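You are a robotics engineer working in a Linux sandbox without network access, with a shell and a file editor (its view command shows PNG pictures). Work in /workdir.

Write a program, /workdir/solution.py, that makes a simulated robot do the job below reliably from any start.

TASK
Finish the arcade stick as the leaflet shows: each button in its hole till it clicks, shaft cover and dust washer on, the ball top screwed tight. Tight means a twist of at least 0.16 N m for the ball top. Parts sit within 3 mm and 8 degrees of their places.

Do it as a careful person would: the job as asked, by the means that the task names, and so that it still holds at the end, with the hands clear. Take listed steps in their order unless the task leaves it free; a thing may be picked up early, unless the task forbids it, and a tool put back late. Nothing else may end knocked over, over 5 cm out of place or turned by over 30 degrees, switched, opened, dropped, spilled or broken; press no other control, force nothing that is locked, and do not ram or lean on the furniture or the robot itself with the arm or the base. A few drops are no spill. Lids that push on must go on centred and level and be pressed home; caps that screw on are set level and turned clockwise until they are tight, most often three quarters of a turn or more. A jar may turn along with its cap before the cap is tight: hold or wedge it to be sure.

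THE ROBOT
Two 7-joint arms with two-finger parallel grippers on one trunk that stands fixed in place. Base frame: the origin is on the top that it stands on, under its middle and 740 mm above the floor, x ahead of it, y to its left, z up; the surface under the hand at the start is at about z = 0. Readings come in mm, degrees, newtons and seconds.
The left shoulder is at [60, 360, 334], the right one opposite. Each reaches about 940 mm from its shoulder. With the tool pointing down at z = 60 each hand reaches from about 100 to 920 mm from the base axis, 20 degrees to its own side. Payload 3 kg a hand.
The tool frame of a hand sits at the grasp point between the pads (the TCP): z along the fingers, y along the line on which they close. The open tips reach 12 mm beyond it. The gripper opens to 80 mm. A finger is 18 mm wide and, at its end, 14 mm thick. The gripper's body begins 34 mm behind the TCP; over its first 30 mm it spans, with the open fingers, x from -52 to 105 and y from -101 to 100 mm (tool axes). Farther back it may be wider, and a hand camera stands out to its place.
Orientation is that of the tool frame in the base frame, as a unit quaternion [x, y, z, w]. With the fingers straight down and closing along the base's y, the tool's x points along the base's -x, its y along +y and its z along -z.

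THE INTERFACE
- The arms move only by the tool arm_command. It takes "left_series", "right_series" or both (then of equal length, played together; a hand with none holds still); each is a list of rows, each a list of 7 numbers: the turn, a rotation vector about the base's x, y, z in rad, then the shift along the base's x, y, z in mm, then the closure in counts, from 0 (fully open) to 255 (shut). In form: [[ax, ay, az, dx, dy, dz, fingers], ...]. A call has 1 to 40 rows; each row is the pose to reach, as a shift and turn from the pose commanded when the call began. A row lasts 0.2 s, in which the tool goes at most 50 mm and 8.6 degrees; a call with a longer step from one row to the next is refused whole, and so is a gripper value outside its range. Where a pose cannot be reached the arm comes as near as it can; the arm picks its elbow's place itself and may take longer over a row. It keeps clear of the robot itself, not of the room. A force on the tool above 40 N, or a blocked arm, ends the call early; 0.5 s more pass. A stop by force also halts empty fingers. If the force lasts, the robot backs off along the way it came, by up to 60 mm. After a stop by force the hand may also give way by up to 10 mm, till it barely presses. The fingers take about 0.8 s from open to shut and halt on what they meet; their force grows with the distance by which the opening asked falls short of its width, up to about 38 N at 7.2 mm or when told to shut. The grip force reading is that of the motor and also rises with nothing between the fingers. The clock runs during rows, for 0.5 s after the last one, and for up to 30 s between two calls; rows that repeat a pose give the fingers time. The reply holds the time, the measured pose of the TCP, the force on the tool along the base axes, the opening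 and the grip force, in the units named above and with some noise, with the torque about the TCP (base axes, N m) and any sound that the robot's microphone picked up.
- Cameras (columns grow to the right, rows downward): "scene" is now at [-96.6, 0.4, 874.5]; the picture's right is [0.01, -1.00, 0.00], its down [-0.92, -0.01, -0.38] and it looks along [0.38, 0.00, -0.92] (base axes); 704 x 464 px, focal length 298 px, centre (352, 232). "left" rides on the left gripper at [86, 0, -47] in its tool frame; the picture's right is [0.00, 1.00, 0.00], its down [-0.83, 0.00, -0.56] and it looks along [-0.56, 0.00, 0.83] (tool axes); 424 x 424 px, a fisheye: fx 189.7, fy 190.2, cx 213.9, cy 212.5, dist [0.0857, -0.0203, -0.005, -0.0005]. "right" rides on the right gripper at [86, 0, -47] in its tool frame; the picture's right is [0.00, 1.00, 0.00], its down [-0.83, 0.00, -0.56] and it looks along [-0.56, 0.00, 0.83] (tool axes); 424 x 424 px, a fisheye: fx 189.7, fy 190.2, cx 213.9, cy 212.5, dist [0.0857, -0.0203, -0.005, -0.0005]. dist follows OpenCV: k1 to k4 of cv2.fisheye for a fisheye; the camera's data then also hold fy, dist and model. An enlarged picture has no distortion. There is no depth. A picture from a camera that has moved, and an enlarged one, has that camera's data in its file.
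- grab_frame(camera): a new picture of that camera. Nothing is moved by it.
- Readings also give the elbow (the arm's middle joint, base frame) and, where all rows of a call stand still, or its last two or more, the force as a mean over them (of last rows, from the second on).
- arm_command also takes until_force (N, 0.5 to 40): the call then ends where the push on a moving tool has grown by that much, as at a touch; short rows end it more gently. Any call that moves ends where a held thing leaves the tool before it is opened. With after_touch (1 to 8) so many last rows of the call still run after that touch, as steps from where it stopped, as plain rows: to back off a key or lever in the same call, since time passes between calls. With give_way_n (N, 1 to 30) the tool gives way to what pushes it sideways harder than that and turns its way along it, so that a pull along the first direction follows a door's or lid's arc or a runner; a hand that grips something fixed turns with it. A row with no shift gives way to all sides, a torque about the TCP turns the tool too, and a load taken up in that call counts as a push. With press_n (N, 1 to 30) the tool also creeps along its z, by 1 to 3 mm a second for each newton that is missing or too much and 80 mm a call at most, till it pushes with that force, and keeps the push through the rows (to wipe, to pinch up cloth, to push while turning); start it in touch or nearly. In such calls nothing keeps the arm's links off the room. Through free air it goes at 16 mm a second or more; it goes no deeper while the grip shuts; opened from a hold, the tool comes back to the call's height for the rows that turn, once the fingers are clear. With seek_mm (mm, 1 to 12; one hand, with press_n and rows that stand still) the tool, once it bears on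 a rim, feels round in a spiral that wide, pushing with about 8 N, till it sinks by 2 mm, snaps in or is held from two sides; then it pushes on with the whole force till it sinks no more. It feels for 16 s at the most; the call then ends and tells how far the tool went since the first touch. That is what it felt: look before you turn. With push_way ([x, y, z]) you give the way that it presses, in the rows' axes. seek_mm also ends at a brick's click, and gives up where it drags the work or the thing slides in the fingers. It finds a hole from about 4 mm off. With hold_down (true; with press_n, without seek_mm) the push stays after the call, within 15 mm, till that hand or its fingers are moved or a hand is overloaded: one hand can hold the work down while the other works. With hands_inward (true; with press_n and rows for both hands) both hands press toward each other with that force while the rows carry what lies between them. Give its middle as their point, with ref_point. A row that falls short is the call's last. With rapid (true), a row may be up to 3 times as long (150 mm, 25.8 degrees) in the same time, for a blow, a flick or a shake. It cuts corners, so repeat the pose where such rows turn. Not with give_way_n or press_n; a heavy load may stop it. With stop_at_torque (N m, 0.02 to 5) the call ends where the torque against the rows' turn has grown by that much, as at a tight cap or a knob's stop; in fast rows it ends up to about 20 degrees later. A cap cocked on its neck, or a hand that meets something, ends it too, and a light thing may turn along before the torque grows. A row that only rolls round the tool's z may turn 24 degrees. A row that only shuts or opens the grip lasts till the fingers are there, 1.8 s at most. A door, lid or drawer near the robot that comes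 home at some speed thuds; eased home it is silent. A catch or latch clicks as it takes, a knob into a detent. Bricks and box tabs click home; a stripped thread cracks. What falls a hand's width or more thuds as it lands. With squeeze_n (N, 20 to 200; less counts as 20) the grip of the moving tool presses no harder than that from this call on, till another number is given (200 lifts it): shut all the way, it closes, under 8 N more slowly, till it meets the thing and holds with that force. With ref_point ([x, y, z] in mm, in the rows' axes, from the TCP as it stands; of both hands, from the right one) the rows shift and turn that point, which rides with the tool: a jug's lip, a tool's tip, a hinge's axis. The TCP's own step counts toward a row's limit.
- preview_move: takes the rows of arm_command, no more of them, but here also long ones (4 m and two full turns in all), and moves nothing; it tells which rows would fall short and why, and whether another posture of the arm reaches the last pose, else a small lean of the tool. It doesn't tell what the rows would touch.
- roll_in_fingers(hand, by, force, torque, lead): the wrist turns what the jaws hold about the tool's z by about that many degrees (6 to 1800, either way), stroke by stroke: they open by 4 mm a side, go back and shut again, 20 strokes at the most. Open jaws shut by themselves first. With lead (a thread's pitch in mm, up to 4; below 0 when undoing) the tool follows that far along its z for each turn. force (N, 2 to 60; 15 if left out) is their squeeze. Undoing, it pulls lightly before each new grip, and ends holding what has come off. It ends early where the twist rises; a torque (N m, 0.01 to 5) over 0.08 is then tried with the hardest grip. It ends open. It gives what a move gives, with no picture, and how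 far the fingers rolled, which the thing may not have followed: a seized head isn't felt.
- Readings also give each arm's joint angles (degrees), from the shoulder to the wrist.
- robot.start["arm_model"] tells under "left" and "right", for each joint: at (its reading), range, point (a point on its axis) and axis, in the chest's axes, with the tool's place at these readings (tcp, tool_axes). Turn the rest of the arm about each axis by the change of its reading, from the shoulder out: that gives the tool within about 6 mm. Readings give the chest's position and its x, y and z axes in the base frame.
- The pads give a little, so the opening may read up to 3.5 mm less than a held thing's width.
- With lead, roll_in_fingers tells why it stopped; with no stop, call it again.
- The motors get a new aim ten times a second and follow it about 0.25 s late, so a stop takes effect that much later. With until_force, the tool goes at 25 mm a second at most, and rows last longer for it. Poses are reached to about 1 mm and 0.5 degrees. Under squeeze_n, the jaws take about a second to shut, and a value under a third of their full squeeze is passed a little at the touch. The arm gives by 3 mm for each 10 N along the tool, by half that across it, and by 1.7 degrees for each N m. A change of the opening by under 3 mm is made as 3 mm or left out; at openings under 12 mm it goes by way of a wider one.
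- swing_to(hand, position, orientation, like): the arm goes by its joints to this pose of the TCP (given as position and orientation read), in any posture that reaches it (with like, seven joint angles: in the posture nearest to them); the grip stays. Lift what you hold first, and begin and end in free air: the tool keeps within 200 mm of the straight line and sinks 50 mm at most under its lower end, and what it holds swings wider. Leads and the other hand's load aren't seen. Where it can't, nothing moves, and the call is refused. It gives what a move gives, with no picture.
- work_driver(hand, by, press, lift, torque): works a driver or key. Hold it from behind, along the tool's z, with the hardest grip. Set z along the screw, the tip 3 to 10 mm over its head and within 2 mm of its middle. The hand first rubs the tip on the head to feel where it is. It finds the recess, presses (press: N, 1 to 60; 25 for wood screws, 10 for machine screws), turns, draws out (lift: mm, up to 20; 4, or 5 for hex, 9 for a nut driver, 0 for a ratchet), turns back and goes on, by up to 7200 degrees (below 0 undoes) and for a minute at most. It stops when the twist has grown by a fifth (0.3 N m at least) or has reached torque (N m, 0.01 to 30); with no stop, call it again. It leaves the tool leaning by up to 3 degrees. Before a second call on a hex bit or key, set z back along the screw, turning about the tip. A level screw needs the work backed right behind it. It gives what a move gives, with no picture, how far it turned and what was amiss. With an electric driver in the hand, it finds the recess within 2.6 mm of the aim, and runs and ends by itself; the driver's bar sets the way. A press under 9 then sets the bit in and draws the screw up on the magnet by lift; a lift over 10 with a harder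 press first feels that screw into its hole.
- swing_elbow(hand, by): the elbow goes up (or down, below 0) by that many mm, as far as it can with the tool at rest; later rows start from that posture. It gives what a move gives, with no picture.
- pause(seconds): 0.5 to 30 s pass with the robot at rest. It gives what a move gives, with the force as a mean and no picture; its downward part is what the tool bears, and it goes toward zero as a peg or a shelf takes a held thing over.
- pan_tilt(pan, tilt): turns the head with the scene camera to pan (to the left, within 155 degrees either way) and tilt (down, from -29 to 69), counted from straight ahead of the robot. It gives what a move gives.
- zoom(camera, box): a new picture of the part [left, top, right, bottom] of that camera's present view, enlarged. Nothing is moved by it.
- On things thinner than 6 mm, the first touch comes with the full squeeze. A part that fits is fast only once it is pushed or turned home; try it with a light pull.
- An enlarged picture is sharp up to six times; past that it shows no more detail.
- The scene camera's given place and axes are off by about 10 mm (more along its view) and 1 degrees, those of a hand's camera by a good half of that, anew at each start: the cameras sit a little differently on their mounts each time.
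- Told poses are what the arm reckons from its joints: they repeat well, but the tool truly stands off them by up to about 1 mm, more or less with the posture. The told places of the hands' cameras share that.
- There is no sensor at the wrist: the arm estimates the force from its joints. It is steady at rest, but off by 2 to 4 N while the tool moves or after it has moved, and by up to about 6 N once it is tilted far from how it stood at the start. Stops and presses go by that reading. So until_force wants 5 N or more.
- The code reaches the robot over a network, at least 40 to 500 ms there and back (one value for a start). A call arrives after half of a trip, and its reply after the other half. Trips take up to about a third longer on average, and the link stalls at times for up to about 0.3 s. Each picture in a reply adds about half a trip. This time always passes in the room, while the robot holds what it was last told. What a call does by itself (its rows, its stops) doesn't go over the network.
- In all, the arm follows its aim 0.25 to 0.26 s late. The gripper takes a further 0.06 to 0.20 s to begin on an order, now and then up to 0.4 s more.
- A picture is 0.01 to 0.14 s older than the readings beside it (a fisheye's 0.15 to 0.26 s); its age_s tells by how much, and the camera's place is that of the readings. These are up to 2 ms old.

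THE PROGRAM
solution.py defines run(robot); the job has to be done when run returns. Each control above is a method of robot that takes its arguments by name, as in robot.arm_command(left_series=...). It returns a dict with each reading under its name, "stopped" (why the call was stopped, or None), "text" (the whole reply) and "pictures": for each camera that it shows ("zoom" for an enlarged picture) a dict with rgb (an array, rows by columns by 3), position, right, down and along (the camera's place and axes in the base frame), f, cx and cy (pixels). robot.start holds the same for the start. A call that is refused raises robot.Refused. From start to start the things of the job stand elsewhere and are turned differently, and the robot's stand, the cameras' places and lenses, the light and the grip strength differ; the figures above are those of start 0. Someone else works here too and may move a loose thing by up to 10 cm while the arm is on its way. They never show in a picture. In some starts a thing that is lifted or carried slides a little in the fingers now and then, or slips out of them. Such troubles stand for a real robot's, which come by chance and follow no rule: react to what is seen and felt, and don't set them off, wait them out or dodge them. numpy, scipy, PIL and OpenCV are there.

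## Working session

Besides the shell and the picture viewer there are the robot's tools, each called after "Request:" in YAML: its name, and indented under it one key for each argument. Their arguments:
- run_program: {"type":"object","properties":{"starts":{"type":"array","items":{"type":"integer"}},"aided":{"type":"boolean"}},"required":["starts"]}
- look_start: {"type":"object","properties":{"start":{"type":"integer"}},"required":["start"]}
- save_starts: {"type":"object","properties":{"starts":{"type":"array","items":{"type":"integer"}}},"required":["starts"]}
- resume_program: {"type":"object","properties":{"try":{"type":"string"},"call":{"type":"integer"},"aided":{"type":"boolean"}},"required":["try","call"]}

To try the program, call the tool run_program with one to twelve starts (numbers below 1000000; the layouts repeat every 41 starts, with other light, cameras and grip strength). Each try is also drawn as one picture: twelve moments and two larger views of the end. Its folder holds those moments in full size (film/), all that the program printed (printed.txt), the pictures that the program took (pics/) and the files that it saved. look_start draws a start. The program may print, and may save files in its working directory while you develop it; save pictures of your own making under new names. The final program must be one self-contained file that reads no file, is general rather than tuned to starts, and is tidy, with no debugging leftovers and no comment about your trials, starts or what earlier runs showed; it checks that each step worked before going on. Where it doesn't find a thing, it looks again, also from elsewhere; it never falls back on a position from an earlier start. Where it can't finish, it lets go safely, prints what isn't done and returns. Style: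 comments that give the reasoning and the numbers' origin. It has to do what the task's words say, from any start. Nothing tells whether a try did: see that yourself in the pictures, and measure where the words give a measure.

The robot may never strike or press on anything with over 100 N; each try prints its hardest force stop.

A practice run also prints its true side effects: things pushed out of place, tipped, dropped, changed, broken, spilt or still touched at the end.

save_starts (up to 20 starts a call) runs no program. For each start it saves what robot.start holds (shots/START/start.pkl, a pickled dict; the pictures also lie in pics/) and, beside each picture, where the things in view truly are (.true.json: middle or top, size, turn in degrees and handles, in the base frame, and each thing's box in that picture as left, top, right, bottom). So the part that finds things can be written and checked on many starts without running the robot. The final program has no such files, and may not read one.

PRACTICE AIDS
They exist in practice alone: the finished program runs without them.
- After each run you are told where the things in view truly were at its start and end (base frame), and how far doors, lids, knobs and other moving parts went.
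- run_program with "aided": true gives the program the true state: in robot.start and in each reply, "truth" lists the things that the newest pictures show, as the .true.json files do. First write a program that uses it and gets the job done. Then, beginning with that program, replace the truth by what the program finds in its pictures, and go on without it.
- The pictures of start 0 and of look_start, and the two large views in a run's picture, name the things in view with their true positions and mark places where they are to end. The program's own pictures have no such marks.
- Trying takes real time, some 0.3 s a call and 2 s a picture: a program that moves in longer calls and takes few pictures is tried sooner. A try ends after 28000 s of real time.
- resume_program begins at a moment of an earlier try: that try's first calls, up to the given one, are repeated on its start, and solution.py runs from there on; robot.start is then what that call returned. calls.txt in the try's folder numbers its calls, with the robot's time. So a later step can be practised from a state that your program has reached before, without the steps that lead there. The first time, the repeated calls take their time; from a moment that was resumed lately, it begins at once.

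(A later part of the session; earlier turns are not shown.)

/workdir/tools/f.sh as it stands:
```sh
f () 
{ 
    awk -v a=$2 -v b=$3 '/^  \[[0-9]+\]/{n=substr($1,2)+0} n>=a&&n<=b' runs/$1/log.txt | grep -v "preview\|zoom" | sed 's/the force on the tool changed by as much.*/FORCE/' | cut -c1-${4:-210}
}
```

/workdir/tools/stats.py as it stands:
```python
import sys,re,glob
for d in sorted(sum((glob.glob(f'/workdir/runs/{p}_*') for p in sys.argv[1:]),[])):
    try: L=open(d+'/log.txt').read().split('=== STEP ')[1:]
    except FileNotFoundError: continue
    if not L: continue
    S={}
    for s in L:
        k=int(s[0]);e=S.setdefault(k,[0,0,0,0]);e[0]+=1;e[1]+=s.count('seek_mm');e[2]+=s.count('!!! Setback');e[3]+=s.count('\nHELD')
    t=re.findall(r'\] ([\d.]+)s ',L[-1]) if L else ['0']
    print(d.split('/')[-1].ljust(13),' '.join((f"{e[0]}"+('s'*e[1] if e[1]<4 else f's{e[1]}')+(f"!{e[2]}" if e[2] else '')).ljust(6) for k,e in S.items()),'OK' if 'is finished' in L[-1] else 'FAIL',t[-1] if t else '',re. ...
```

```bash
cd /workdir; python3 tools/stats.py 041; . tools/f.sh; for r in 86 89 93; do echo == $r; grep -B2 "slipped from" runs/041_start$r/log.txt | grep -v "^--\|!!!\|preview" | cut -c1-170; done; echo; f 041_start89 405 440 200
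```

```text
041_start82   1      1      1      2!1    1      1      1s     1      1      1      OK 1008.1 ['72']
041_start83   1      1      1      1      1      1s     1      1      1      2      OK 1047.6 ['76']
041_start84   1      1s     1      1      1      1s     1s     1      1s     1      OK 908.6 ['69']
041_start85   2s     1      1      1      2      1      1      1      1s     1      OK 1233.7 ['93']
041_start86   1      4s!2   1s     1      2!1    1s     1      2      1      1      OK 1112.4 ['112']
041_start87   1s     2s     1      1      1      1s     1      1      1      1      OK 1024.4 ['82']
041_start88   2!1    1      1      1      2!1    1      2      1      1      3      OK 1216.1 ['110']
041_start89   5!3    3!2    1      1      3!1    2!1    1      1      1      1      OK 1244.9 ['141']
041_start90   1      1      1      1      1      1      1s     1      1      1      OK 1127.2 ['75']
041_start91   1      1      1      1      1      1      1      1      1      2      OK 1136.9 ['80']
041_start92   1      1      1      1      1      1      1      2      1      1      OK 956.8 ['77']
041_start93   3!1    1      1      2!1    2!1    1      1      2      1      1      OK 1137.2 ['108']
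== 86
  [109] 182.4s arm r 3  at [324.9, 49.8, 108.2] f [-0.1, 0.0, -2.7] tz 0.0 w 32.0 
  [110] 184.5s arm r 7  at [156.1, 38.7, 107.8] f [0.7, 0.5, -1.2] tz -0.15 w 0.0 stopped in row 7 (right hand): the held thing left the tool; the commanded pose is now t
== 89
  [79] 142.1s arm l 4  at [339.1, -295.7, 55.2] f [1.7, 1.3, -0.7] tz 0.02 w 32.0 
  [80] 143.3s arm l 5  at [335.6, -296.0, 89.6] f [0.0, -0.9, -0.7] tz 0.05 w 0.0 stopped in row 5 (left hand): the held thing left the tool; the commanded pose is now th
  [131] 262.0s arm r 1 {'squeeze_n': 200} at [448.9, -403.3, 24.9] f [0.7, -1.0, -0.4] tz -0.13 w 32.0 
  [132] 263.3s arm r 4  at [449.1, -403.3, 49.9] f [0.5, -3.2, 0.6] tz -0.55 w 0.0 stopped in row 4 (right hand): the held thing left the tool; the commanded pose is now 
  [184] 346.9s arm l 4  at [126.9, -108.0, 54.8] f [1.2, -0.6, 0.4] tz 0.01 w 32.0 
  [185] 348.2s arm l 5  at [125.9, -108.3, 89.9] f [3.3, 0.9, -0.2] tz 0.02 w 0.0 stopped in row 5 (left hand): the held thing left the tool; the commanded pose is now th
CHOOSE left [ 443.94 -395.89   30.5 ] yaw -225 pitch 48.0 cost 155.4 best 94.8 crowd 0.0 way [200, 200, 200, 200, 60]
  [209] 391.2s arm l 6  at [145.3, -187.6, 192.0] f [0.7, -0.1, -1.8] tz 0.08 w 0.0 heard: thud | stopped in row 5 (left hand): the held thing left the tool; the commande
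== 93
  [66] 115.7s arm r 4  at [443.6, -292.8, 55.0] f [-0.2, 1.1, -4.3] tz 0.0 w 31.6 
  [67] 117.5s arm r 5  at [443.1, -292.7, 90.0] f [0.3, -1.3, -3.8] tz -0.16 w 0.0 stopped in row 5 (right hand): the held thing left the tool; the commanded pose is now 
  [218] 406.8s arm l 4  at [166.5, -155.6, 54.4] f [0.8, -1.3, -2.0] tz 0.06 w 31.6 
  [219] 408.1s arm l 5  at [167.0, -155.9, 83.8] f [0.5, -0.6, -1.4] tz 0.06 w 0.0 stopped in row 4 (left hand): the held thing left the tool; the commanded pose is now t

  [405] 734.7s swi r 0 {'hand': 'right', 'position': [329.6596343626199, -659.4873646673899, 400.0], 'like': [-48.0, -28, 0, 136, 0, 72, -28.0], 'orientation': [0.17364817766693036, 0.9848077530122081
SURVEY bal(141,19) bal(193,-98) gre(234,-256) sha(-85,80) sha(238,176) dus(357,195) dus(474,291) sha(483,337) board [356.64 195.25  -0.  ]
LOCATE [ 234.19 -255.73   14.5 ] 0.82 alone 1.0 [0]
PROSPECTS [292.03 -73.28] [1. 1. 1. 1. 1.] [3. 4. 6. 1. 0.]
  [407] 740.9s swi l 0 {'hand': 'left', 'position': [273.55746348598154, 18.23661724896033, 400.0], 'like': [58.00000000000001, -28, 0, 136, 0, 72, 12.999999999999993], 'orientation': [0.3826834323650
CHOOSE left [ 234.19 -255.73   30.2 ] yaw -75 pitch 0.0 cost 10.9 best 9.7 crowd 0.0 way [399, 135, 90]
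  [415] 745.2s arm l 12  at [235.0, -254.8, 135.1] f [0.1, -1.4, -0.7] tz 0.1 w 42.8 
  [416] 746.9s arm l 5 {'until_force': 12} at [234.5, -256.0, 106.9] f [2.7, 0.0, 1.3] tz 0.17 w 42.8 left hand out of reach, approached as far as the arm can: row 3 (row 3: the arm would meet the rob
  [417] 747.8s swi l 0 {'hand': 'left', 'by': 300} at [234.5, -256.0, 107.1] f [2.6, 0.0, 1.3] tz 0.16 w 42.8 left hand out of reach, approached as far as the arm can: row 1
  [418] 748.6s arm l 3 {'until_force': 12} at [234.5, -256.0, 107.0] f [2.7, 0.0, 1.3] tz 0.17 w 42.8 left hand out of reach, approached as far as the arm can: row 1 (row 1: the arm would meet the rob
!!! Setback: a move was stopped
  [420] 751.0s arm l 6 {'until_force': 8} at [255.6, -255.8, 128.6] f [-1.3, -1.2, -0.1] tz 0.05 w 42.8 
  [422] 753.3s arm l 6 {'until_force': 8} at [276.9, -255.9, 150.2] f [0.9, -0.2, -1.0] tz 0.0 w 42.8 
  [424] 755.5s arm l 6 {'until_force': 8} at [297.5, -255.9, 171.3] f [1.2, -0.7, -1.3] tz 0.15 w 42.8 
LOOSENED left [ 297.5 -255.9  171.3] [49.8, 31.6, 21.6, 101.0, -14.4, 50.1, 2.9]
  [425] 756.2s arm l 1  at [297.4, -255.9, 171.2] f [1.3, -0.7, -1.2] tz 0.15 w 42.8 
  [426] 757.0s arm r 1  at [330.3, -659.7, 399.8] f [1.2, -1.4, 1.1] tz 0.03 w 0.0 
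=== STEP 5 green button
  [428] 759.3s arm l 6  at [298.2, -255.8, 299.9] f [2.5, -1.5, -0.6] tz 0.09 w 42.8 
  [429] 764.7s arm l 24  at [329.6, 659.1, 399.5] f [0.6, -0.8, -0.3] tz 0.15 w 42.8 
  [430] 765.9s arm l 3  at [330.0, 660.1, 400.4] f [0.8, -0.2, -0.9] tz 0.11 w 42.8 
  [431] 767.9s swi l 0 {'hand': 'left', 'position': [329.6596343626199, 659.4873646673899, 400.0], 'like': [-48.0, -28, 0, 136, 0, 72, -28.0], 'orientation': [-0.17364817766693036, 0.9848077530122081,
SURVEY bal(141,19) bal(193,-98) gre(234,-256) sha(-85,80) sha(238,176) dus(357,195) dus(473,291) sha(483,337) board [356.62 195.23  -0.  ]
LOCATE [ 234.05 -255.65   14.5 ] 0.81 alone 1.0 [0]
PROSPECTS [292.03 -73.28] [1. 1. 1. 1. 1.] [3. 4. 6. 1. 0.]
  [433] 774.3s swi l 0 {'hand': 'left', 'position': [273.55746348598154, 18.23661724896033, 400.0], 'like': [58.00000000000001, -28, 0, 136, 0, 72, 13.000000000000021], 'orientation': [0.3826834323650
  [440] 777.2s swi l 0 {'hand': 'left', 'position': [273.55746348598154, 18.23661724896033, 400.0], 'like': [58.00000000000001, -28, 0, 136, 0, 72, -46.99999999999998], 'orientation': [0.7933533402912
```

```bash
cd /workdir; . tools/f.sh; f 041_start86 100 175 230 | grep -v "^  \["; echo; f 041_start89 75 260 200 | grep -v "^  \[" | grep -v "PROSP\|CASE\|SURVEY"
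```

```text
EXAMINE yellow button spot off [1.44 0.84 0.5 ] true tilt 0 | found yellow button [324.74  49.9   13.9 ] tilt 0.8 off [-0.26 -0.1  -0.1 ] true tilt 0 [('yel', 7, 0.76), ('yel', 16, 0.76)]
CHOOSE right [324.64  49.89  29.6 ] yaw 0 pitch 0.0 cost 2.7 best 2.7 crowd 0.0 way [135, 135, 89]
CHOOSE right [155.93  39.24  75.92] yaw 15 pitch 0.9 cost 2.0 best 2.0 crowd 0.0 way [108, 108, 103]
!!! Setback: the part slipped from the fingers
=== STEP 1 yellow button
SURVEY red(427,66) red(434,194) red(463,-146) yel(157,39) gre(136,-224) blu(319,-183) blu(326,132) sha(171,203) dus(346,299) sha(490,406) sha(491,449) board [345.53 298.82  -0.  ]
LOCATE [156.92  38.77  67.  ] 1.79 alone 1.0 [52.5]
PROSPECTS [155.67  39.19] [ 7. 14. 30. 10.  4.] [2. 0. 0. 0. 0.]
CHOOSE right [156.92  38.77  82.7 ] yaw 45 pitch 0.0 cost 12.6 best 7.0 crowd 0.0 way [399, 142, 142]
EXAMINE yellow button spot off [-1.08 -1.23  6.  ] true tilt 12 | found yellow button [158.49  40.69  60.1 ] tilt 23.1 off [ 0.49  0.69 -0.9 ] true tilt 12 [('yel', 7, 0.77), ('yel', 16, 0.77)]
CHOOSE right [161.43  43.46  75.48] yaw 43 pitch 24.0 cost 11.9 best 3.3 crowd 0.0 way [142, 135, 132]
EXAMINE yellow button spot off [-1.08 -1.23  6.  ] true tilt 12 | found yellow button [156.03  38.29  66.21] tilt 2.1 off [-1.97 -1.71  5.21] true tilt 12 [('yel', 7, 0.68), ('yel', 16, 0.68)]
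CHOOSE right [155.92  37.95  81.91] yaw 45 pitch -3.0 cost 17.4 best 12.4 crowd 0.0 way [135, 141, 141]
EXAMINE yellow button spot off [-1.08 -1.23  6.  ] true tilt 12 | found yellow button [158.55  39.68  60.04] tilt 21.1 off [ 0.55 -0.32 -0.96] true tilt 12 [('yel', 7, 0.77), ('yel', 16, 0.75)]
CHOOSE right [161.37  41.96  75.47] yaw 39 pitch 21.0 cost 90.9 best 82.8 crowd 0.0 way [141, 135, 133]
EXAMINE yellow button spot off [-1.08 -1.23  6.  ] true tilt 12 | found yellow button [160.93  40.52  60.48] tilt 28.4 off [ 2.93  0.52 -0.52] true tilt 12 [('yel', 7, 0.62), ('yel', 16, 0.61)]
CHOOSE right [157.19  39.6   75.27] yaw 42 pitch -6.0 cost 406.7 best 401.4 crowd 0.0 way [135, 135, 135]
EXAMINE yellow button spot off [-1.08 -1.23  6.  ] true tilt 12 | found yellow button [158.33  40.21  60.3 ] tilt 20.9 off [ 0.33  0.21 -0.7 ] true tilt 12 [('yel', 7, 0.76), ('yel', 16, 0.77)]
!!! Setback: the views of the yellow button disagree
=== STEP 1 yellow button
SURVEY red(427,66) red(434,194) red(462,-146) yel(157,39) gre(136,-224) blu(319,-183) blu(326,132) sha(171,203) dus(346,299) dus(482,401) sha(490,449) board [345.38 298.74  -0.  ]
LOCATE [156.66  38.99  67.  ] 1.76 alone 1.0 [52.5]
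PROSPECTS [155.67  39.19] [ 7. 14. 30. 10.  4.] [2. 0. 0. 0. 0.]
CHOOSE right [156.66  38.99  82.7 ] yaw 75 pitch 0.0 cost 18.2 best 7.0 crowd 0.0 way [400, 142, 142]
EXAMINE yellow button spot off [-1.34 -1.01  6.  ] true tilt 12 | found yellow button [158.35  40.95  60.11] tilt 24.3 off [ 0.35  0.95 -0.89] true tilt 12 [('yel', 7, 0.73), ('yel', 16, 0.71)]
CHOOSE right [160.58  44.51  75.43] yaw 58 pitch 24.0 cost 15.5 best 4.6 crowd 0.0 way [143, 135, 132]
EXAMINE yellow button spot off [-1.34 -1.01  6.  ] true tilt 12 | found yellow button [160.33  40.63  60.74] tilt 23.7 off [ 2.33  0.63 -0.26] true tilt 12 [('yel', 7, 0.68), ('yel', 16, 0.69)]
CHOOSE right [157.74  39.8   75.88] yaw 52 pitch 12.0 cost 76.1 best 34.7 crowd 0.0 way [135, 135, 135]
CHOOSE right [350.48  -7.5   31.93] yaw 45 pitch 33.0 cost 57.2 best 47.2 crowd 0.0 way [135, 108, 61]
=== STEP 1 yellow button

CHOOSE left [ 339.03 -296.04   29.89] yaw -15 pitch -6.0 cost 6.9 best 6.9 crowd 0.0 way [135, 135, 89]
!!! Setback: the part slipped from the fingers
=== STEP 0 red button
LOCATE [ 318.85 -344.29   14.5 ] 1.2 alone 1.0 [0]
CHOOSE left [ 318.85 -343.85   30.28] yaw -90 pitch -12.0 cost 28.2 best 20.6 crowd 0.0 way [399, 135, 89]
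EXAMINE red button spot off [ 0.85 -1.29  0.5 ] true tilt 180 | found red button [ 318.05 -343.97   14.41] tilt 179.6 off [ 0.05 -0.97  0.41] true tilt 180 [('red', 7, 0.86), ('red', 16, 0.86), ('bal'
CHOOSE left [ 318.71 -342.92   16.05] yaw -120 pitch -27.0 cost 369.9 best 336.4 crowd 0.0 way [135, 135, 72]
EXAMINE red button spot off [ 0.85 -1.29  0.5 ] true tilt 180 | found red button [ 317.31 -343.28   14.34] tilt 179.8 off [-0.69 -0.28  0.34] true tilt 180 [('red', 7, 0.88), ('red', 16, 0.88), ('bal'
CHOOSE left [ 317.93 -342.23   16.01] yaw -120 pitch -27.0 cost 375.8 best 348.3 crowd 0.0 way [135, 135, 72]
CHOOSE left [ 450.98 -398.4    20.09] yaw -210 pitch 51.0 cost 454.6 best 376.4 crowd 0.0 way [108, 108, 50]
=== STEP 0 red button
LOCATE [ 440.77 -399.55   14.5 ] 1.9 alone 1.0 [0]
CHOOSE right [ 441.2  -399.67   30.28] yaw -15 pitch 12.0 cost 13.6 best 8.6 crowd 0.0 way [400, 135, 89]
EXAMINE red button spot off [ 0.77 -1.55 -1.5 ] true tilt 84 | found red button [ 439.63 -398.21   15.61] tilt 83.7 off [-0.37 -0.21 -0.39] true tilt 84 [('red', 7, 0.8), ('red', 16, 0.8), ('bal', 7, 
CHOOSE right [ 448.6  -403.29   25.11] yaw -30 pitch 45.0 cost 57.8 best 43.5 crowd 0.0 way [135, 135, 74]
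EXAMINE red button spot off [ 0.77 -1.55 -1.5 ] true tilt 84 | found red button [ 439.49 -397.93   15.64] tilt 84.8 off [-0.51  0.07 -0.36] true tilt 84 [('red', 7, 0.81), ('red', 16, 0.81), ('bal', 7
CHOOSE right [ 448.49 -402.99   24.99] yaw -29 pitch 45.0 cost 64.4 best 51.2 crowd 0.0 way [135, 135, 74]
!!! Setback: the part slipped from the fingers
=== STEP 0 red button
LOCATE [ 427.21 -389.9    14.5 ] 1.9 alone 1.0 [0]
CHOOSE right [ 427.64 -390.01   30.28] yaw -15 pitch 12.0 cost 18.6 best 8.6 crowd 0.0 way [400, 135, 89]
EXAMINE red button spot off [ 1.21 -0.9   0.5 ] true tilt 0 | found red button [ 425.35 -388.34   14.12] tilt 1.1 off [-0.65  0.66  0.12] true tilt 0 [('red', 7, 0.82), ('red', 16, 0.82), ('bal', 7, 0
CHOOSE right [ 425.53 -388.37   29.86] yaw -15 pitch 9.0 cost 17.4 best 7.4 crowd 0.0 way [135, 135, 89]
CHOOSE right [ 342.58 -150.79   75.45] yaw 15 pitch 10.2 cost 14.0 best 4.0 crowd 0.0 way [108, 108, 103]
HELD [-1.77  0.01 14.61] axis [ 0.18  0.   -0.98] support 0.81 off [-0.43  0.26  0.01] true tilt 1
SEATED red button -0.43 off [-0.48 -0.44 -0.4 ] true tilt 0
=== STEP 1 yellow button
LOCATE [ 127.81 -108.14   14.5 ] 1.6 alone 1.0 [0]
CHOOSE left [ 127.81 -108.14   30.2 ] yaw -30 pitch 0.0 cost 10.0 best 10.0 crowd 0.0 way [399, 135, 90]
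EXAMINE yellow button spot off [ 0.81 -0.14  0.5 ] true tilt 0 | found yellow button [ 126.68 -107.66   14.29] tilt 0.4 off [-0.32  0.34  0.29] true tilt 0 [('yel', 7, 0.8), ('yel', 16, 0.8)]
CHOOSE left [ 126.71 -107.72   29.99] yaw -30 pitch 0.0 cost 4.5 best 4.5 crowd 0.0 way [135, 135, 89]
!!! Setback: the part slipped from the fingers
=== STEP 1 yellow button
LOCATE [ 147.58 -201.15   14.5 ] 1.36 alone 1.0 [0]
CHOOSE left [ 147.58 -200.93   30.22] yaw -90 pitch -6.0 cost 19.2 best 14.2 crowd 0.0 way [399, 135, 90]
EXAMINE yellow button spot off [ 0.58 -1.15 -1.5 ] true tilt 84 | found yellow button [ 146.5  -199.74   16.21] tilt 84.1 off [-0.5   0.26  0.21] true tilt 84 [('yel', 7, 0.82), ('yel', 16, 0.82)]
CHOOSE left [ 144.77 -192.06   25.03] yaw -77 pitch -6.0 cost 177.3 best 53.1 crowd 0.0 way [135, 135, 84]
CHOOSE left [ 443.94 -395.89   30.5 ] yaw -225 pitch 48.0 cost 155.4 best 94.8 crowd 0.0 way [200, 200, 200, 200, 60]
!!! Setback: the part slipped from the fingers
=== STEP 1 yellow button
LOCATE [ 158.95 -154.49   14.5 ] 1.46 alone 1.0 [0]
CHOOSE left [ 158.95 -154.49   30.2 ] yaw -30 pitch 0.0 cost 20.2 best 9.9 crowd 0.0 way [399, 135, 90]
EXAMINE yellow button spot off [ 0.95 -0.49  0.5 ] true tilt 0 | found yellow button [ 158.11 -154.18   14.34] tilt 0.4 off [ 0.11 -0.18  0.34] true tilt 0 [('yel', 7, 0.84), ('yel', 16, 0.84)]
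CHOOSE left [ 158.13 -154.23   30.04] yaw -30 pitch 0.0 cost 14.5 best 4.5 crowd 0.0 way [135, 135, 90]
CHOOSE left [ 343.65 -114.7    76.35] yaw -30 pitch -0.4 cost 13.1 best 3.1 crowd 0.0 way [108, 108, 104]
HELD [ 0.3  -0.63 15.55] axis [ 0.02 -0.01 -1.  ] support 0.8 off [ 0.25 -0.55  0.55] true tilt 1
SEATED yellow button -0.22 off [-0.15 -0.12 -0.4 ] true tilt 0
=== STEP 2 blue button
LOCATE [ 400.77 -292.18   14.5 ] 1.84 alone 1.0 [0]
CHOOSE right [ 401.2  -292.29   30.28] yaw -15 pitch 12.0 cost 9.1 best 9.1 crowd 0.0 way [399, 135, 89]
EXAMINE blue button spot off [ 1.77 -1.18  0.5 ] true tilt 0 | found blue button [ 398.92 -290.69   14.05] tilt 1.5 off [-0.08  0.31  0.05] true tilt 0 [('blu', 7, 0.83), ('blu', 16, 0.83)]
CHOOSE right [ 399.04 -290.73   29.8 ] yaw -15 pitch 9.0 cost 10.0 best 10.0 crowd 0.0 way [135, 135, 89]
```

Request:
run_program:
  starts: [94,95,96,97,98,99,100,101,102,103,104,105]
  aided: true

```text
start 94: the program ran to its end; ended at 990 s after 441 calls; force stops 2, the hardest at 40 N; side effects: none; picture: runs/042_start94/film.png
truly, at the start (base frame, mm): arcade stick case middle [356.0, 61.0, 45.0], turned -102.0 degrees; shaft cover middle [240.0, 303.0, 14.0], turned 137.0 degrees; dust washer middle [425.0, 330.0, 23.0], turned -100.0 degrees; large blue button middle [338.0, -187.0, 14.0], turned -84.0 degrees; large yellow button middle [344.0, 324.0, 14.0], turned -70.0 degrees; large red button middle [119.0, -24.0, 14.0], turned -168.0 degrees; large green button middle [189.0, 69.0, 14.0], turned 63.0 degrees; large red button middle [422.0, -161.0, 14.0], turned 95.0 degrees; large blue button middle [154.0, -146.0, 14.0], turned 88.0 degrees; small orange button middle [190.0, 8.0,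 14.0], turned 112.0 degrees; ball top middle [164.0, 190.0, 16.0], turned -93.0 degrees; arcade stick leaflet middle [615.0, 88.0, 133.0], turned -91.0 degrees; hard drive middle [408.0, 417.0, 54.0], turned -90.0 degrees; hard drive middle [408.0, 455.0, 54.0], turned -90.0 degrees; hard drive middle [408.0, 493.0, 54.0], turned -90.0 degrees; hard drive middle [408.0, 531.0, 54.0], turned -90.0 degrees
truly, at the end (base frame, mm): arcade stick case middle [355.0, 61.0, 45.0], turned -102.0 degrees; shaft cover middle [363.0, 139.0, 66.0], turned 129.0 degrees; dust washer middle [363.0, 139.0, 53.0], turned -100.0 degrees; large blue button middle [321.0, -20.0, 47.0], turned -84.0 degrees; large yellow button middle [369.0, 8.0, 47.0], turned -67.0 degrees; large red button middle [359.0, -28.0, 47.0], turned -124.0 degrees; large green button middle [327.0, 58.0, 47.0], turned 64.0 degrees; large red button middle [331.0, 18.0, 47.0], turned 110.0 degrees; large blue button middle [365.0, 46.0, 47.0], turned 85.0 degrees; small orange button middle [417.0, 70.0, 47.0], turned 112.0 degrees; ball top middle [363.0, 139.0, 97.0], turned -74.0 degrees; hard drive middle [408.0, 531.0, 54.0], turned -90.0 degrees; thumb nut middle [334.0, 531.0, 26.0], turned -90.0 degrees; hard drive middle [408.0, 493.0, 54.0], turned -90.0 degrees; server frame middle [320.0, 735.0, 25.0], turned -90.0 degrees; large heat sink middle [272.0, 519.0, 35.0], turned -90.0 degrees
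[441] The arcade stick is finished.

start 95: the program ran to its end; ended at 1861 s after 1655 calls; force stops 0; side effects: none; picture: runs/042_start95/film.png
truly, at the start (base frame, mm): arcade stick case middle [320.0, 35.0, 45.0], turned -90.0 degrees; shaft cover middle [447.0, -81.0, 14.0], turned 159.0 degrees; dust washer middle [333.0, 276.0, 23.0], turned -92.0 degrees; large blue button middle [185.0, -213.0, 14.0], turned 33.0 degrees; large yellow button middle [216.0, 260.0, 14.0], turned -169.0 degrees; large red button middle [271.0, -192.0, 14.0], turned 110.0 degrees; large green button middle [278.0, -267.0, 14.0], turned 77.0 degrees; large red button middle [151.0, -41.0, 14.0], turned 66.0 degrees; large blue button middle [400.0, -185.0, 14.0], turned -2.0 degrees; small orange button middle [120.0, 29.0, 14.0], turned 110.0 degrees; ball top middle [474.0, 241.0, 16.0], turned -115.0 degrees; arcade stick leaflet middle [606.0, -15.0, 133.0], turned -87.0 degrees; hard drive middle [408.0, 367.0, 54.0], turned -90.0 degrees; hard drive middle [408.0, 405.0, 54.0], turned -90.0 degrees; antenna middle [334.0, 361.0, 47.0], turned -90.0 degrees; hard drive middle [408.0, 443.0, 54.0], turned -90.0 degrees
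truly, at the end (base frame, mm): arcade stick case middle [320.0, 35.0, 45.0], turned -90.0 degrees; shaft cover middle [312.0, 113.0, 66.0], turned 173.0 degrees; dust washer middle [340.0, 280.0, 23.0], turned -83.0 degrees; large blue button middle [303.0, -51.0, 47.0], turned 34.0 degrees; large yellow button middle [344.0, -14.0, 47.0], turned -169.0 degrees; large red button middle [305.0, -12.0, 47.0], turned 110.0 degrees; large green button middle [293.0, 27.0, 47.0], turned 75.0 degrees; large red button middle [342.0, -51.0, 47.0], turned 65.0 degrees; large blue button middle [332.0, 23.0, 47.0], turned 13.0 degrees; small orange button middle [378.0, 57.0, 47.0], turned 61.0 degrees; ball top middle [474.0, 241.0, 16.0], turned -115.0 degrees; arcade stick leaflet middle [606.0, -15.0, 133.0], turned -87.0 degrees; hard drive middle [408.0, 367.0, 54.0], turned -90.0 degrees; peg board middle [354.0, 253.0, 13.0], turned -92.0 degrees; hard drive middle [408.0, 405.0, 54.0], turned -90.0 degrees; antenna middle [334.0, 361.0, 47.0], turned -90.0 degrees
[348] Setback: a move was stopped
[375] Setback: no dust washer is at [338. 279.]
[405] Setback: no dust washer is at [322. 155.]
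[432] Setback: no dust washer is at [338. 279.]
[507] Setback: no dust washer is at [319. 155.]
[583] Setback: no dust washer is at [326. 267.]
[655] Setback: no dust washer is at [473. 524.]
[730] Setback: no dust washer is at [338. 279.]
[804] Setback: no dust washer is at [319. 154.]
[879] Setback: no dust washer is at [511. 198.]
[952] Setback: no dust washer is at [518. 183.]
[959] Setback: a move was stopped
[990] Setback: the left arm has no free way back
[1025] Setback: the left arm has no free way back
[1060] Setback: the left arm has no free way back
[1095] Setback: the left arm has no free way back
[1130] Setback: the left arm has no free way back
[1165] Setback: the left arm has no free way back
[1200] Setback: the left arm has no free way back
[1235] Setback: the left arm has no free way back
[1270] Setback: the left arm has no free way back
[1305] Setback: the left arm has no free way back
[1340] Setback: the left arm has no free way back
[1375] Setback: the left arm has no free way back
[1410] Setback: the left arm has no free way back
[1445] Setback: the left arm has no free way back
[1480] Setback: the left arm has no free way back
[1515] Setback: the left arm has no free way back
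[1550] Setback: the left arm has no free way back
[1585] Setback: the left arm has no free way back
[1620] Setback: the left arm has no free way back
[1655] Setback: the left arm has no free way back
[1655] Not done: dust washer, ball top

start 96: the program ran to its end; ended at 1462 s after 667 calls; force stops 0; side effects: none; picture: runs/042_start96/film.png
truly, at the start (base frame, mm): arcade stick case middle [320.0, 35.0, 45.0], turned -90.0 degrees; shaft cover middle [193.0, 62.0, 14.0], turned -161.0 degrees; dust washer middle [343.0, 272.0, 23.0], turned -90.0 degrees; large blue button middle [448.0, 57.0, 14.0], turned -15.0 degrees; large yellow button middle [278.0, 234.0, 14.0], turned 110.0 degrees; large red button middle [442.0, -200.0, 14.0], turned 4.0 degrees; large green button middle [305.0, -202.0, 14.0], turned 117.0 degrees; large red button middle [121.0, -174.0, 14.0], turned -126.0 degrees; large blue button middle [130.0, -41.0, 14.0], turned -30.0 degrees; small orange button middle [462.0, 300.0, 14.0], turned -64.0 degrees; ball top middle [380.0, 184.0, 16.0], turned 0.0 degrees; arcade stick leaflet middle [584.0, 49.0, 133.0], turned -90.0 degrees; hard drive middle [408.0, 405.0, 54.0], turned -90.0 degrees; hard drive middle [408.0, 367.0, 54.0], turned -90.0 degrees; hard drive middle [408.0, 443.0, 54.0], turned -90.0 degrees; hard drive middle [408.0, 481.0, 54.0], turned -90.0 degrees
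truly, at the end (base frame, mm): arcade stick case middle [320.0, 35.0, 45.0], turned -90.0 degrees; shaft cover middle [312.0, 113.0, 66.0], turned -115.0 degrees; dust washer middle [312.0, 113.0, 53.0], turned -90.0 degrees; large blue button middle [303.0, -51.0, 47.0], turned -15.0 degrees; large yellow button middle [344.0, -14.0, 47.0], turned 110.0 degrees; large red button middle [342.0, -51.0, 47.0], turned 5.0 degrees; large green button middle [293.0, 27.0, 47.0], turned 117.0 degrees; large red button middle [305.0, -12.0, 47.0], turned -136.0 degrees; large blue button middle [332.0, 23.0, 47.0], turned -28.0 degrees; small orange button middle [378.0, 57.0, 47.0], turned -63.0 degrees; ball top middle [312.0, 113.0, 97.0], turned 179.0 degrees; server frame middle [320.0, 685.0, 25.0], turned -90.0 degrees; hard drive middle [408.0, 481.0, 54.0], turned -90.0 degrees; thumb nut middle [334.0, 481.0, 26.0], turned -90.0 degrees; drive spacer middle [465.0, 685.0, 10.0], turned -90.0 degrees; hard drive middle [408.0, 443.0, 54.0], turned -90.0 degrees
[60] Setback: no red button is at [ 122. -176.]
[667] The arcade stick is finished.

start 97: the program ran to its end; ended at 998 s after 448 calls; force stops 0; side effects: none; picture: runs/042_start97/film.png
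truly, at the start (base frame, mm): arcade stick case middle [320.0, -65.0, 45.0], turned -90.0 degrees; dust washer middle [294.0, 191.0, 23.0], turned -99.0 degrees; large blue button middle [181.0, -160.0, 14.0], turned -161.0 degrees; large yellow button middle [215.0, 162.0, 14.0], turned -16.0 degrees; large red button middle [376.0, -277.0, 14.0], turned 177.0 degrees; large green button middle [98.0, -180.0, 14.0], turned -151.0 degrees; large red button middle [374.0, -385.0, 14.0], turned -156.0 degrees; large blue button middle [306.0, -355.0, 14.0], turned -136.0 degrees; small orange button middle [453.0, -11.0, 14.0], turned 146.0 degrees; ball top middle [445.0, 91.0, 16.0], turned 169.0 degrees; arcade stick leaflet middle [602.0, -102.0, 133.0], turned -86.0 degrees; hard drive middle [408.0, 267.0, 54.0], turned -90.0 degrees; hard drive middle [408.0, 305.0, 54.0], turned -90.0 degrees; hard drive middle [408.0, 343.0, 54.0], turned -90.0 degrees; hard drive middle [408.0, 381.0, 54.0], turned -90.0 degrees; antenna middle [334.0, 261.0, 47.0], turned -90.0 degrees
truly, at the end (base frame, mm): arcade stick case middle [319.0, -64.0, 45.0], turned -90.0 degrees; shaft cover middle [310.0, 15.0, 66.0], turned 171.0 degrees; dust washer middle [310.0, 15.0, 53.0], turned -119.0 degrees; large blue button middle [331.0, -76.0, 47.0], turned -160.0 degrees; large yellow button middle [343.0, -112.0, 47.0], turned -17.0 degrees; large red button middle [304.0, -111.0, 47.0], turned 177.0 degrees; large green button middle [292.0, -72.0, 47.0], turned -149.0 degrees; large red button middle [342.0, -149.0, 47.0], turned -143.0 degrees; large blue button middle [303.0, -150.0, 47.0], turned -136.0 degrees; small orange button middle [377.0, -41.0, 47.0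], turned 147.0 degrees; ball top middle [310.0, 14.0, 97.0], turned 76.0 degrees; server frame middle [320.0, 585.0, 25.0], turned -90.0 degrees; drive spacer middle [465.0, 585.0, 10.0], turned -90.0 degrees; game server leaflet middle [619.0, 585.0, 133.0], turned -90.0 degrees
[351] Setback: a move was stopped
[448] The arcade stick is finished.

start 98: the program ran to its end; ended at 1073 s after 484 calls; force stops 0; side effects: none; picture: runs/042_start98/film.png
truly, at the start (base frame, mm): arcade stick case middle [298.0, 38.0, 45.0], turned -88.0 degrees; shaft cover middle [254.0, 205.0, 14.0], turned 136.0 degrees; dust washer middle [319.0, 286.0, 23.0], turned -82.0 degrees; large blue button middle [123.0, -37.0, 14.0], turned 122.0 degrees; large yellow button middle [223.0, 258.0, 14.0], turned 2.0 degrees; large red button middle [431.0, 119.0, 14.0], turned 43.0 degrees; large green button middle [226.0, -252.0, 14.0], turned -159.0 degrees; large red button middle [412.0, -325.0, 14.0], turned -160.0 degrees; large blue button middle [395.0, -135.0, 14.0], turned 0.0 degrees; small orange button middle [445.0, 186.0, 14.0], turned 138.0 degrees; ball top middle [453.0, 289.0, 16.0], turned -17.0 degrees; hard drive middle [408.0, 367.0, 54.0], turned -90.0 degrees; arcade stick leaflet middle [604.0, 80.0, 133.0], turned -90.0 degrees; hard drive middle [408.0, 405.0, 54.0], turned -90.0 degrees; hard drive middle [408.0, 443.0, 54.0], turned -90.0 degrees; hard drive middle [408.0, 481.0, 54.0], turned -90.0 degrees
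truly, at the end (base frame, mm): arcade stick case middle [298.0, 38.0, 45.0], turned -88.0 degrees; shaft cover middle [287.0, 116.0, 66.0], turned 122.0 degrees; dust washer middle [286.0, 116.0, 53.0], turned -82.0 degrees; large blue button middle [310.0, 27.0, 47.0], turned 165.0 degrees; large yellow button middle [324.0, -10.0, 47.0], turned 7.0 degrees; large red button middle [285.0, -9.0, 47.0], turned 29.0 degrees; large green button middle [271.0, 29.0, 47.0], turned -158.0 degrees; large red button middle [323.0, -47.0, 47.0], turned -159.0 degrees; large blue button middle [284.0, -48.0, 47.0], turned 30.0 degrees; small orange button middle [355.0, 63.0, 47.0], turned 144.0 degrees; ball top middle [286.0, 116.0, 97.0], turned 37.0 degrees; server frame middle [320.0, 685.0, 25.0], turned -90.0 degrees; hard drive middle [408.0, 481.0, 54.0], turned -90.0 degrees; thumb nut middle [334.0, 481.0, 26.0], turned -90.0 degrees; drive spacer middle [465.0, 685.0, 10.0], turned -90.0 degrees; hard drive middle [408.0, 443.0, 54.0], turned -90.0 degrees
[484] The arcade stick is finished.

start 99: the program ran to its end; ended at 1122 s after 507 calls; force stops 1, the hardest at 40 N; side effects: none; picture: runs/042_start99/film.png
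truly, at the start (base frame, mm): arcade stick case middle [270.0, -15.0, 45.0], turned -90.0 degrees; shaft cover middle [361.0, 271.0, 6.0], turned 19.0 degrees; dust washer middle [335.0, 224.0, 23.0], turned -77.0 degrees; large blue button middle [83.0, -165.0, 14.0], turned -116.0 degrees; large yellow button middle [242.0, 215.0, 14.0], turned -164.0 degrees; large red button middle [304.0, -315.0, 14.0], turned -24.0 degrees; large green button middle [414.0, -153.0, 14.0], turned 92.0 degrees; large red button middle [391.0, -213.0, 14.0], turned -100.0 degrees; large blue button middle [376.0, -358.0, 14.0], turned 57.0 degrees; small orange button middle [150.0, -209.0, 14.0], turned 161.0 degrees; ball top middle [414.0, 26.0, 16.0], turned -50.0 degrees; hard drive middle [358.0, 317.0, 54.0], turned -90.0 degrees; hard drive middle [358.0, 355.0, 54.0], turned -90.0 degrees; hard drive middle [358.0, 393.0, 54.0], turned -90.0 degrees; hard drive middle [358.0, 431.0, 54.0], turned -90.0 degrees; arcade stick leaflet middle [562.0, -10.0, 133.0], turned -90.0 degrees
truly, at the end (base frame, mm): arcade stick case middle [270.0, -15.0, 45.0], turned -90.0 degrees; shaft cover middle [261.0, 63.0, 66.0], turned -82.0 degrees; dust washer middle [261.0, 63.0, 53.0], turned -76.0 degrees; large blue button middle [282.0, -27.0, 47.0], turned -115.0 degrees; large yellow button middle [294.0, -64.0, 47.0], turned -164.0 degrees; large red button middle [255.0, -62.0, 47.0], turned -25.0 degrees; large green button middle [243.0, -23.0, 47.0], turned 92.0 degrees; large red button middle [292.0, -101.0, 47.0], turned -69.0 degrees; large blue button middle [253.0, -101.0, 47.0], turned 105.0 degrees; small orange button middle [327.0, 7.0, 47.0], turned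 159.0 degrees; ball top middle [261.0, 63.0, 97.0], turned 30.0 degrees; server frame middle [270.0, 635.0, 25.0], turned -90.0 degrees; game server leaflet middle [569.0, 635.0, 133.0], turned -90.0 degrees; drive spacer middle [415.0, 635.0, 10.0], turned -90.0 degrees; hard drive middle [358.0, 431.0, 54.0], turned -90.0 degrees; hard drive middle [358.0, 393.0, 54.0], turned -90.0 degrees
[507] The arcade stick is finished.

start 100: the program ran to its end; ended at 1352 s after 624 calls; force stops 0; side effects: none; picture: runs/042_start100/film.png
truly, at the start (base frame, mm): arcade stick case middle [271.0, -80.0, 45.0], turned -91.0 degrees; dust washer middle [268.0, 170.0, 23.0], turned -77.0 degrees; large blue button middle [263.0, -271.0, 14.0], turned 106.0 degrees; large yellow button middle [158.0, 128.0, 14.0], turned -124.0 degrees; large red button middle [101.0, -26.0, 14.0], turned 72.0 degrees; large green button middle [50.0, -183.0, 14.0], turned -165.0 degrees; large red button middle [349.0, -279.0, 14.0], turned 102.0 degrees; large blue button middle [131.0, -180.0, 14.0], turned -144.0 degrees; small orange button middle [389.0, 98.0, 14.0], turned -110.0 degrees; ball top middle [396.0, 240.0, 15.0], turned 145.0 degrees; arcade stick leaflet middle [526.0, -65.0, 133.0], turned -92.0 degrees; hard drive middle [358.0, 317.0, 54.0], turned -90.0 degrees; hard drive middle [358.0, 355.0, 54.0], turned -90.0 degrees; hard drive middle [358.0, 393.0, 54.0], turned -90.0 degrees; hard drive middle [358.0, 431.0, 54.0], turned -90.0 degrees; antenna middle [284.0, 311.0, 47.0], turned -90.0 degrees
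truly, at the end (base frame, mm): arcade stick case middle [271.0, -80.0, 45.0], turned -91.0 degrees; shaft cover middle [264.0, -2.0, 66.0], turned 19.0 degrees; dust washer middle [264.0, -2.0, 53.0], turned -78.0 degrees; large blue button middle [253.0, -165.0, 47.0], turned 106.0 degrees; large yellow button middle [294.0, -129.0, 47.0], turned -91.0 degrees; large red button middle [255.0, -126.0, 47.0], turned -155.0 degrees; large green button middle [244.0, -87.0, 47.0], turned -147.0 degrees; large red button middle [292.0, -166.0, 47.0], turned 103.0 degrees; large blue button middle [283.0, -92.0, 47.0], turned -145.0 degrees; small orange button middle [329.0, -58.0, 47.0], turned -111.0 degrees; ball top middle [264.0, -2.0, 97.0], turned 135.0 degrees; server frame middle [270.0, 635.0, 25.0], turned -90.0 degrees; game server leaflet middle [569.0, 635.0, 133.0], turned -90.0 degrees; drive spacer middle [415.0, 635.0, 10.0], turned -90.0 degrees; hard drive middle [358.0, 431.0, 54.0], turned -90.0 degrees; thumb nut middle [284.0, 431.0, 26.0], turned -90.0 degrees
[624] The arcade stick is finished.

start 101: the program ran to its end; ended at 1171 s after 572 calls; force stops 0; side effects: none; picture: runs/042_start101/film.png
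truly, at the start (base frame, mm): arcade stick case middle [220.0, -13.0, 45.0], turned -102.0 degrees; shaft cover middle [387.0, -143.0, 14.0], turned 104.0 degrees; dust washer middle [265.0, 236.0, 23.0], turned -85.0 degrees; large blue button middle [371.0, -202.0, 14.0], turned 105.0 degrees; large yellow button middle [426.0, 252.0, 14.0], turned -78.0 degrees; large red button middle [204.0, -201.0, 14.0], turned -91.0 degrees; large green button middle [374.0, -282.0, 14.0], turned -176.0 degrees; large red button middle [298.0, -212.0, 14.0], turned -76.0 degrees; large blue button middle [253.0, -321.0, 14.0], turned -124.0 degrees; small orange button middle [389.0, -28.0, 14.0], turned -106.0 degrees; ball top middle [111.0, 240.0, 16.0], turned 132.0 degrees; arcade stick leaflet middle [566.0, -116.0, 133.0], turned -89.0 degrees; hard drive middle [358.0, 317.0, 54.0], turned -90.0 degrees; hard drive middle [358.0, 355.0, 54.0], turned -90.0 degrees; hard drive middle [358.0, 393.0, 54.0], turned -90.0 degrees; hard drive middle [358.0, 431.0, 54.0], turned -90.0 degrees
truly, at the end (base frame, mm): arcade stick case middle [221.0, -13.0, 45.0], turned -103.0 degrees; shaft cover middle [230.0, 64.0, 66.0], turned 119.0 degrees; dust washer middle [230.0, 64.0, 53.0], turned -91.0 degrees; large blue button middle [230.0, -28.0, 47.0], turned 88.0 degrees; large yellow button middle [234.0, -66.0, 47.0], turned -77.0 degrees; large red button middle [196.0, -56.0, 47.0], turned -90.0 degrees; large green button middle [193.0, -15.0, 47.0], turned -149.0 degrees; large red button middle [224.0, -102.0, 47.0], turned -78.0 degrees; large blue button middle [185.0, -93.0, 47.0], turned -124.0 degrees; small orange button middle [282.0, -4.0, 47.0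], turned -91.0 degrees; ball top middle [230.0, 65.0, 97.0], turned 88.0 degrees; server frame middle [270.0, 635.0, 25.0], turned -90.0 degrees; game server leaflet middle [568.0, 635.0, 133.0], turned -90.0 degrees; drive spacer middle [415.0, 635.0, 10.0], turned -90.0 degrees; hard drive middle [358.0, 431.0, 54.0], turned -90.0 degrees; thumb nut middle [284.0, 431.0, 26.0], turned -90.0 degrees
[95] Setback: no red button is at [520. 375.]
[112] Setback: the red button is not between the fingers
[295] Setback: no red button is at [520. 375.]
[572] The arcade stick is finished.

start 102: the program ran to its end; ended at 911 s after 431 calls; force stops 1, the hardest at 40 N; side effects: none; picture: runs/042_start102/film.png
truly, at the start (base frame, mm): arcade stick case middle [352.0, -76.0, 45.0], turned -100.0 degrees; dust washer middle [381.0, 163.0, 23.0], turned -85.0 degrees; large blue button middle [545.0, -351.0, 14.0], turned -106.0 degrees; large yellow button middle [195.0, -83.0, 14.0], turned -122.0 degrees; large red button middle [345.0, -323.0, 14.0], turned 35.0 degrees; large green button middle [256.0, -285.0, 14.0], turned -145.0 degrees; large red button middle [453.0, -324.0, 14.0], turned -41.0 degrees; large blue button middle [190.0, -166.0, 14.0], turned 110.0 degrees; small orange button middle [254.0, 129.0, 14.0], turned -170.0 degrees; ball top middle [139.0, 109.0, 16.0], turned 8.0 degrees; arcade stick leaflet middle [589.0, -58.0, 133.0], turned -91.0 degrees; peg board middle [405.0, 143.0, 13.0], turned -85.0 degrees; hard drive middle [408.0, 267.0, 54.0], turned -90.0 degrees; hard drive middle [408.0, 305.0, 54.0], turned -90.0 degrees; antenna middle [334.0, 261.0, 47.0], turned -90.0 degrees; hard drive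 middle [408.0, 343.0, 54.0], turned -90.0 degrees
truly, at the end (base frame, mm): arcade stick case middle [351.0, -76.0, 45.0], turned -100.0 degrees; shaft cover middle [356.0, 2.0, 66.0], turned 30.0 degrees; dust washer middle [356.0, 2.0, 53.0], turned -85.0 degrees; large blue button middle [320.0, -157.0, 47.0], turned 45.0 degrees; large yellow button middle [367.0, -128.0, 47.0], turned -108.0 degrees; large red button middle [329.0, -119.0, 47.0], turned 65.0 degrees; large green button middle [323.0, -79.0, 47.0], turned -146.0 degrees; large red button middle [358.0, -164.0, 47.0], turned -47.0 degrees; large blue button middle [361.0, -89.0, 47.0], turned 110.0 degrees; small orange button middle [412.0, -64.0, 47.0], turned -167.0 degrees; ball top middle [357.0, 3.0, 97.0], turned 83.0 degrees; server frame middle [320.0, 585.0, 25.0], turned -90.0 degrees; drive spacer middle [465.0, 585.0, 10.0], turned -90.0 degrees; game server leaflet middle [618.0, 585.0, 133.0], turned -90.0 degrees; card holder middle [340.0, 847.0, 11.0], turned -90.0 degrees
[201] Setback: no red button is at [140. 110.]
[431] The arcade stick is finished.

start 103: the program ran to its end; ended at 1009 s after 497 calls; force stops 0; side effects: none; picture: runs/042_start103/film.png
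truly, at the start (base frame, mm): arcade stick case middle [319.0, 24.0, 45.0], turned -88.0 degrees; shaft cover middle [440.0, 79.0, 14.0], turned 140.0 degrees; dust washer middle [375.0, 253.0, 23.0], turned -83.0 degrees; large blue button middle [428.0, -194.0, 14.0], turned -138.0 degrees; large yellow button middle [274.0, 202.0, 14.0], turned 60.0 degrees; large red button middle [304.0, -248.0, 14.0], turned 86.0 degrees; large green button middle [212.0, -209.0, 14.0], turned -155.0 degrees; large red button middle [458.0, 141.0, 14.0], turned 67.0 degrees; large blue button middle [151.0, -7.0, 14.0], turned -60.0 degrees; small orange button middle [187.0, 152.0, 14.0], turned -170.0 degrees; ball top middle [82.0, 188.0, 16.0], turned -36.0 degrees; arcade stick leaflet middle [595.0, 24.0, 133.0], turned -90.0 degrees; hard drive middle [408.0, 481.0, 54.0], turned -90.0 degrees; hard drive middle [408.0, 443.0, 54.0], turned -90.0 degrees; hard drive middle [408.0, 405.0, 54.0], turned -90.0 degrees; hard drive middle [408.0, 367.0, 54.0], turned -90.0 degrees
truly, at the end (base frame, mm): arcade stick case middle [296.0, -35.0, 45.0], turned -88.0 degrees; shaft cover middle [285.0, 43.0, 66.0], turned 5.0 degrees; dust washer middle [285.0, 43.0, 53.0], turned -84.0 degrees; large blue button middle [282.0, -121.0, 47.0], turned -138.0 degrees; large yellow button middle [322.0, -83.0, 47.0], turned 60.0 degrees; large red button middle [283.0, -82.0, 47.0], turned 87.0 degrees; large green button middle [269.0, -44.0, 47.0], turned -154.0 degrees; large red button middle [321.0, -120.0, 47.0], turned 67.0 degrees; large blue button middle [308.0, -46.0, 47.0], turned -60.0 degrees; small orange button middle [353.0, -11.0, 47.0], turned -162.0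 degrees; ball top middle [285.0, 43.0, 97.0], turned 92.0 degrees; server frame middle [320.0, 685.0, 25.0], turned -90.0 degrees; hard drive middle [408.0, 481.0, 54.0], turned -90.0 degrees; thumb nut middle [334.0, 481.0, 26.0], turned -90.0 degrees; drive spacer middle [465.0, 685.0, 10.0], turned -90.0 degrees; hard drive middle [408.0, 443.0, 54.0], turned -90.0 degrees
[25] Setback: the views of the case disagree
[229] Setback: no red button is at [ 81. 187.]
[497] The arcade stick is finished.

start 104: the program ran to its end; ended at 1023 s after 489 calls; force stops 0; side effects: none; picture: runs/042_start104/film.png
truly, at the start (base frame, mm): arcade stick case middle [340.0, 71.0, 45.0], turned -90.0 degrees; dust washer middle [366.0, 333.0, 23.0], turned -93.0 degrees; large blue button middle [276.0, -166.0, 14.0], turned 128.0 degrees; large yellow button middle [61.0, 225.0, 14.0], turned 123.0 degrees; large red button middle [162.0, -14.0, 14.0], turned 100.0 degrees; large green button middle [421.0, -193.0, 14.0], turned -70.0 degrees; large red button middle [269.0, -243.0, 14.0], turned -149.0 degrees; large blue button middle [109.0, -10.0, 14.0], turned 94.0 degrees; small orange button middle [202.0, 280.0, 14.0], turned -57.0 degrees; ball top middle [186.0, 136.0, 16.0], turned 73.0 degrees; arcade stick leaflet middle [573.0, -20.0, 133.0], turned -92.0 degrees; hard drive middle [408.0, 417.0, 54.0], turned -90.0 degrees; hard drive middle [408.0, 455.0, 54.0], turned -90.0 degrees; hard drive middle [408.0, 493.0, 54.0], turned -90.0 degrees; hard drive middle [408.0, 531.0, 54.0], turned -90.0 degrees; antenna middle [334.0, 411.0, 47.0], turned -90.0 degrees
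truly, at the end (base frame, mm): arcade stick case middle [340.0, 71.0, 45.0], turned -90.0 degrees; shaft cover middle [331.0, 150.0, 66.0], turned -79.0 degrees; dust washer middle [331.0, 149.0, 53.0], turned -94.0 degrees; large blue button middle [323.0, -15.0, 47.0], turned 128.0 degrees; large yellow button middle [364.0, 22.0, 47.0], turned 108.0 degrees; large red button middle [362.0, -15.0, 47.0], turned 100.0 degrees; large green button middle [313.0, 63.0, 47.0], turned -70.0 degrees; large red button middle [325.0, 24.0, 47.0], turned -150.0 degrees; large blue button middle [352.0, 59.0, 47.0], turned 65.0 degrees; small orange button middle [398.0, 93.0, 47.0], turned -103.0 degrees; ball top middle [331.0, 149.0, 97.0], turned 155.0 degrees; hard drive middle [408.0, 531.0, 54.0], turned -90.0 degrees; thumb nut middle [334.0, 531.0, 26.0], turned -90.0 degrees; hard drive middle [408.0, 493.0, 54.0], turned -90.0 degrees; server frame middle [320.0, 735.0, 25.0], turned -90.0 degrees; large heat sink middle [272.0, 519.0, 35.0], turned -90.0 degrees
[256] Setback: no red button is at [186. 135.]
[489] The arcade stick is finished.

start 105: the program ran to its end; ended at 991 s after 448 calls; force stops 0; side effects: none; picture: runs/042_start105/film.png
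truly, at the start (base frame, mm): arcade stick case middle [330.0, -5.0, 45.0], turned -87.0 degrees; dust washer middle [367.0, 224.0, 23.0], turned -80.0 degrees; large blue button middle [92.0, -149.0, 14.0], turned 68.0 degrees; large yellow button middle [168.0, 152.0, 14.0], turned -100.0 degrees; large red button middle [468.0, -65.0, 14.0], turned 83.0 degrees; large green button middle [236.0, -250.0, 14.0], turned -113.0 degrees; large red button middle [124.0, -34.0, 14.0], turned 30.0 degrees; large blue button middle [365.0, -263.0, 14.0], turned 38.0 degrees; small orange button middle [206.0, 213.0, 14.0], turned -167.0 degrees; ball top middle [129.0, 210.0, 16.0], turned -15.0 degrees; arcade stick leaflet middle [600.0, -25.0, 133.0], turned -90.0 degrees; hard drive middle [408.0, 317.0, 54.0], turned -90.0 degrees; hard drive middle [408.0, 355.0, 54.0], turned -90.0 degrees; hard drive middle [408.0, 393.0, 54.0], turned -90.0 degrees; hard drive middle [408.0, 431.0, 54.0], turned -90.0 degrees; peg board middle [392.0, 206.0, 13.0], turned -80.0 degrees
truly, at the end (base frame, mm): arcade stick case middle [330.0, -5.0, 45.0], turned -87.0 degrees; shaft cover middle [318.0, 73.0, 66.0], turned 24.0 degrees; dust washer middle [318.0, 73.0, 53.0], turned -80.0 degrees; large blue button middle [342.0, -16.0, 47.0], turned 68.0 degrees; large yellow button middle [356.0, -52.0, 47.0], turned -100.0 degrees; large red button middle [317.0, -52.0, 47.0], turned 82.0 degrees; large green button middle [303.0, -14.0, 47.0], turned -113.0 degrees; large red button middle [356.0, -90.0, 47.0], turned 60.0 degrees; large blue button middle [317.0, -91.0, 47.0], turned 39.0 degrees; small orange button middle [387.0, 20.0, 47.0], turned -167.0 degrees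; ball top middle [318.0, 73.0, 97.0], turned 67.0 degrees; server frame middle [320.0, 635.0, 25.0], turned -90.0 degrees; drive spacer middle [465.0, 635.0, 10.0], turned -90.0 degrees; hard drive middle [408.0, 431.0, 54.0], turned -90.0 degrees; game server leaflet middle [618.0, 635.0, 133.0], turned -90.0 degrees; thumb nut middle [334.0, 431.0, 26.0], turned -90.0 degrees
[448] The arcade stick is finished.
```

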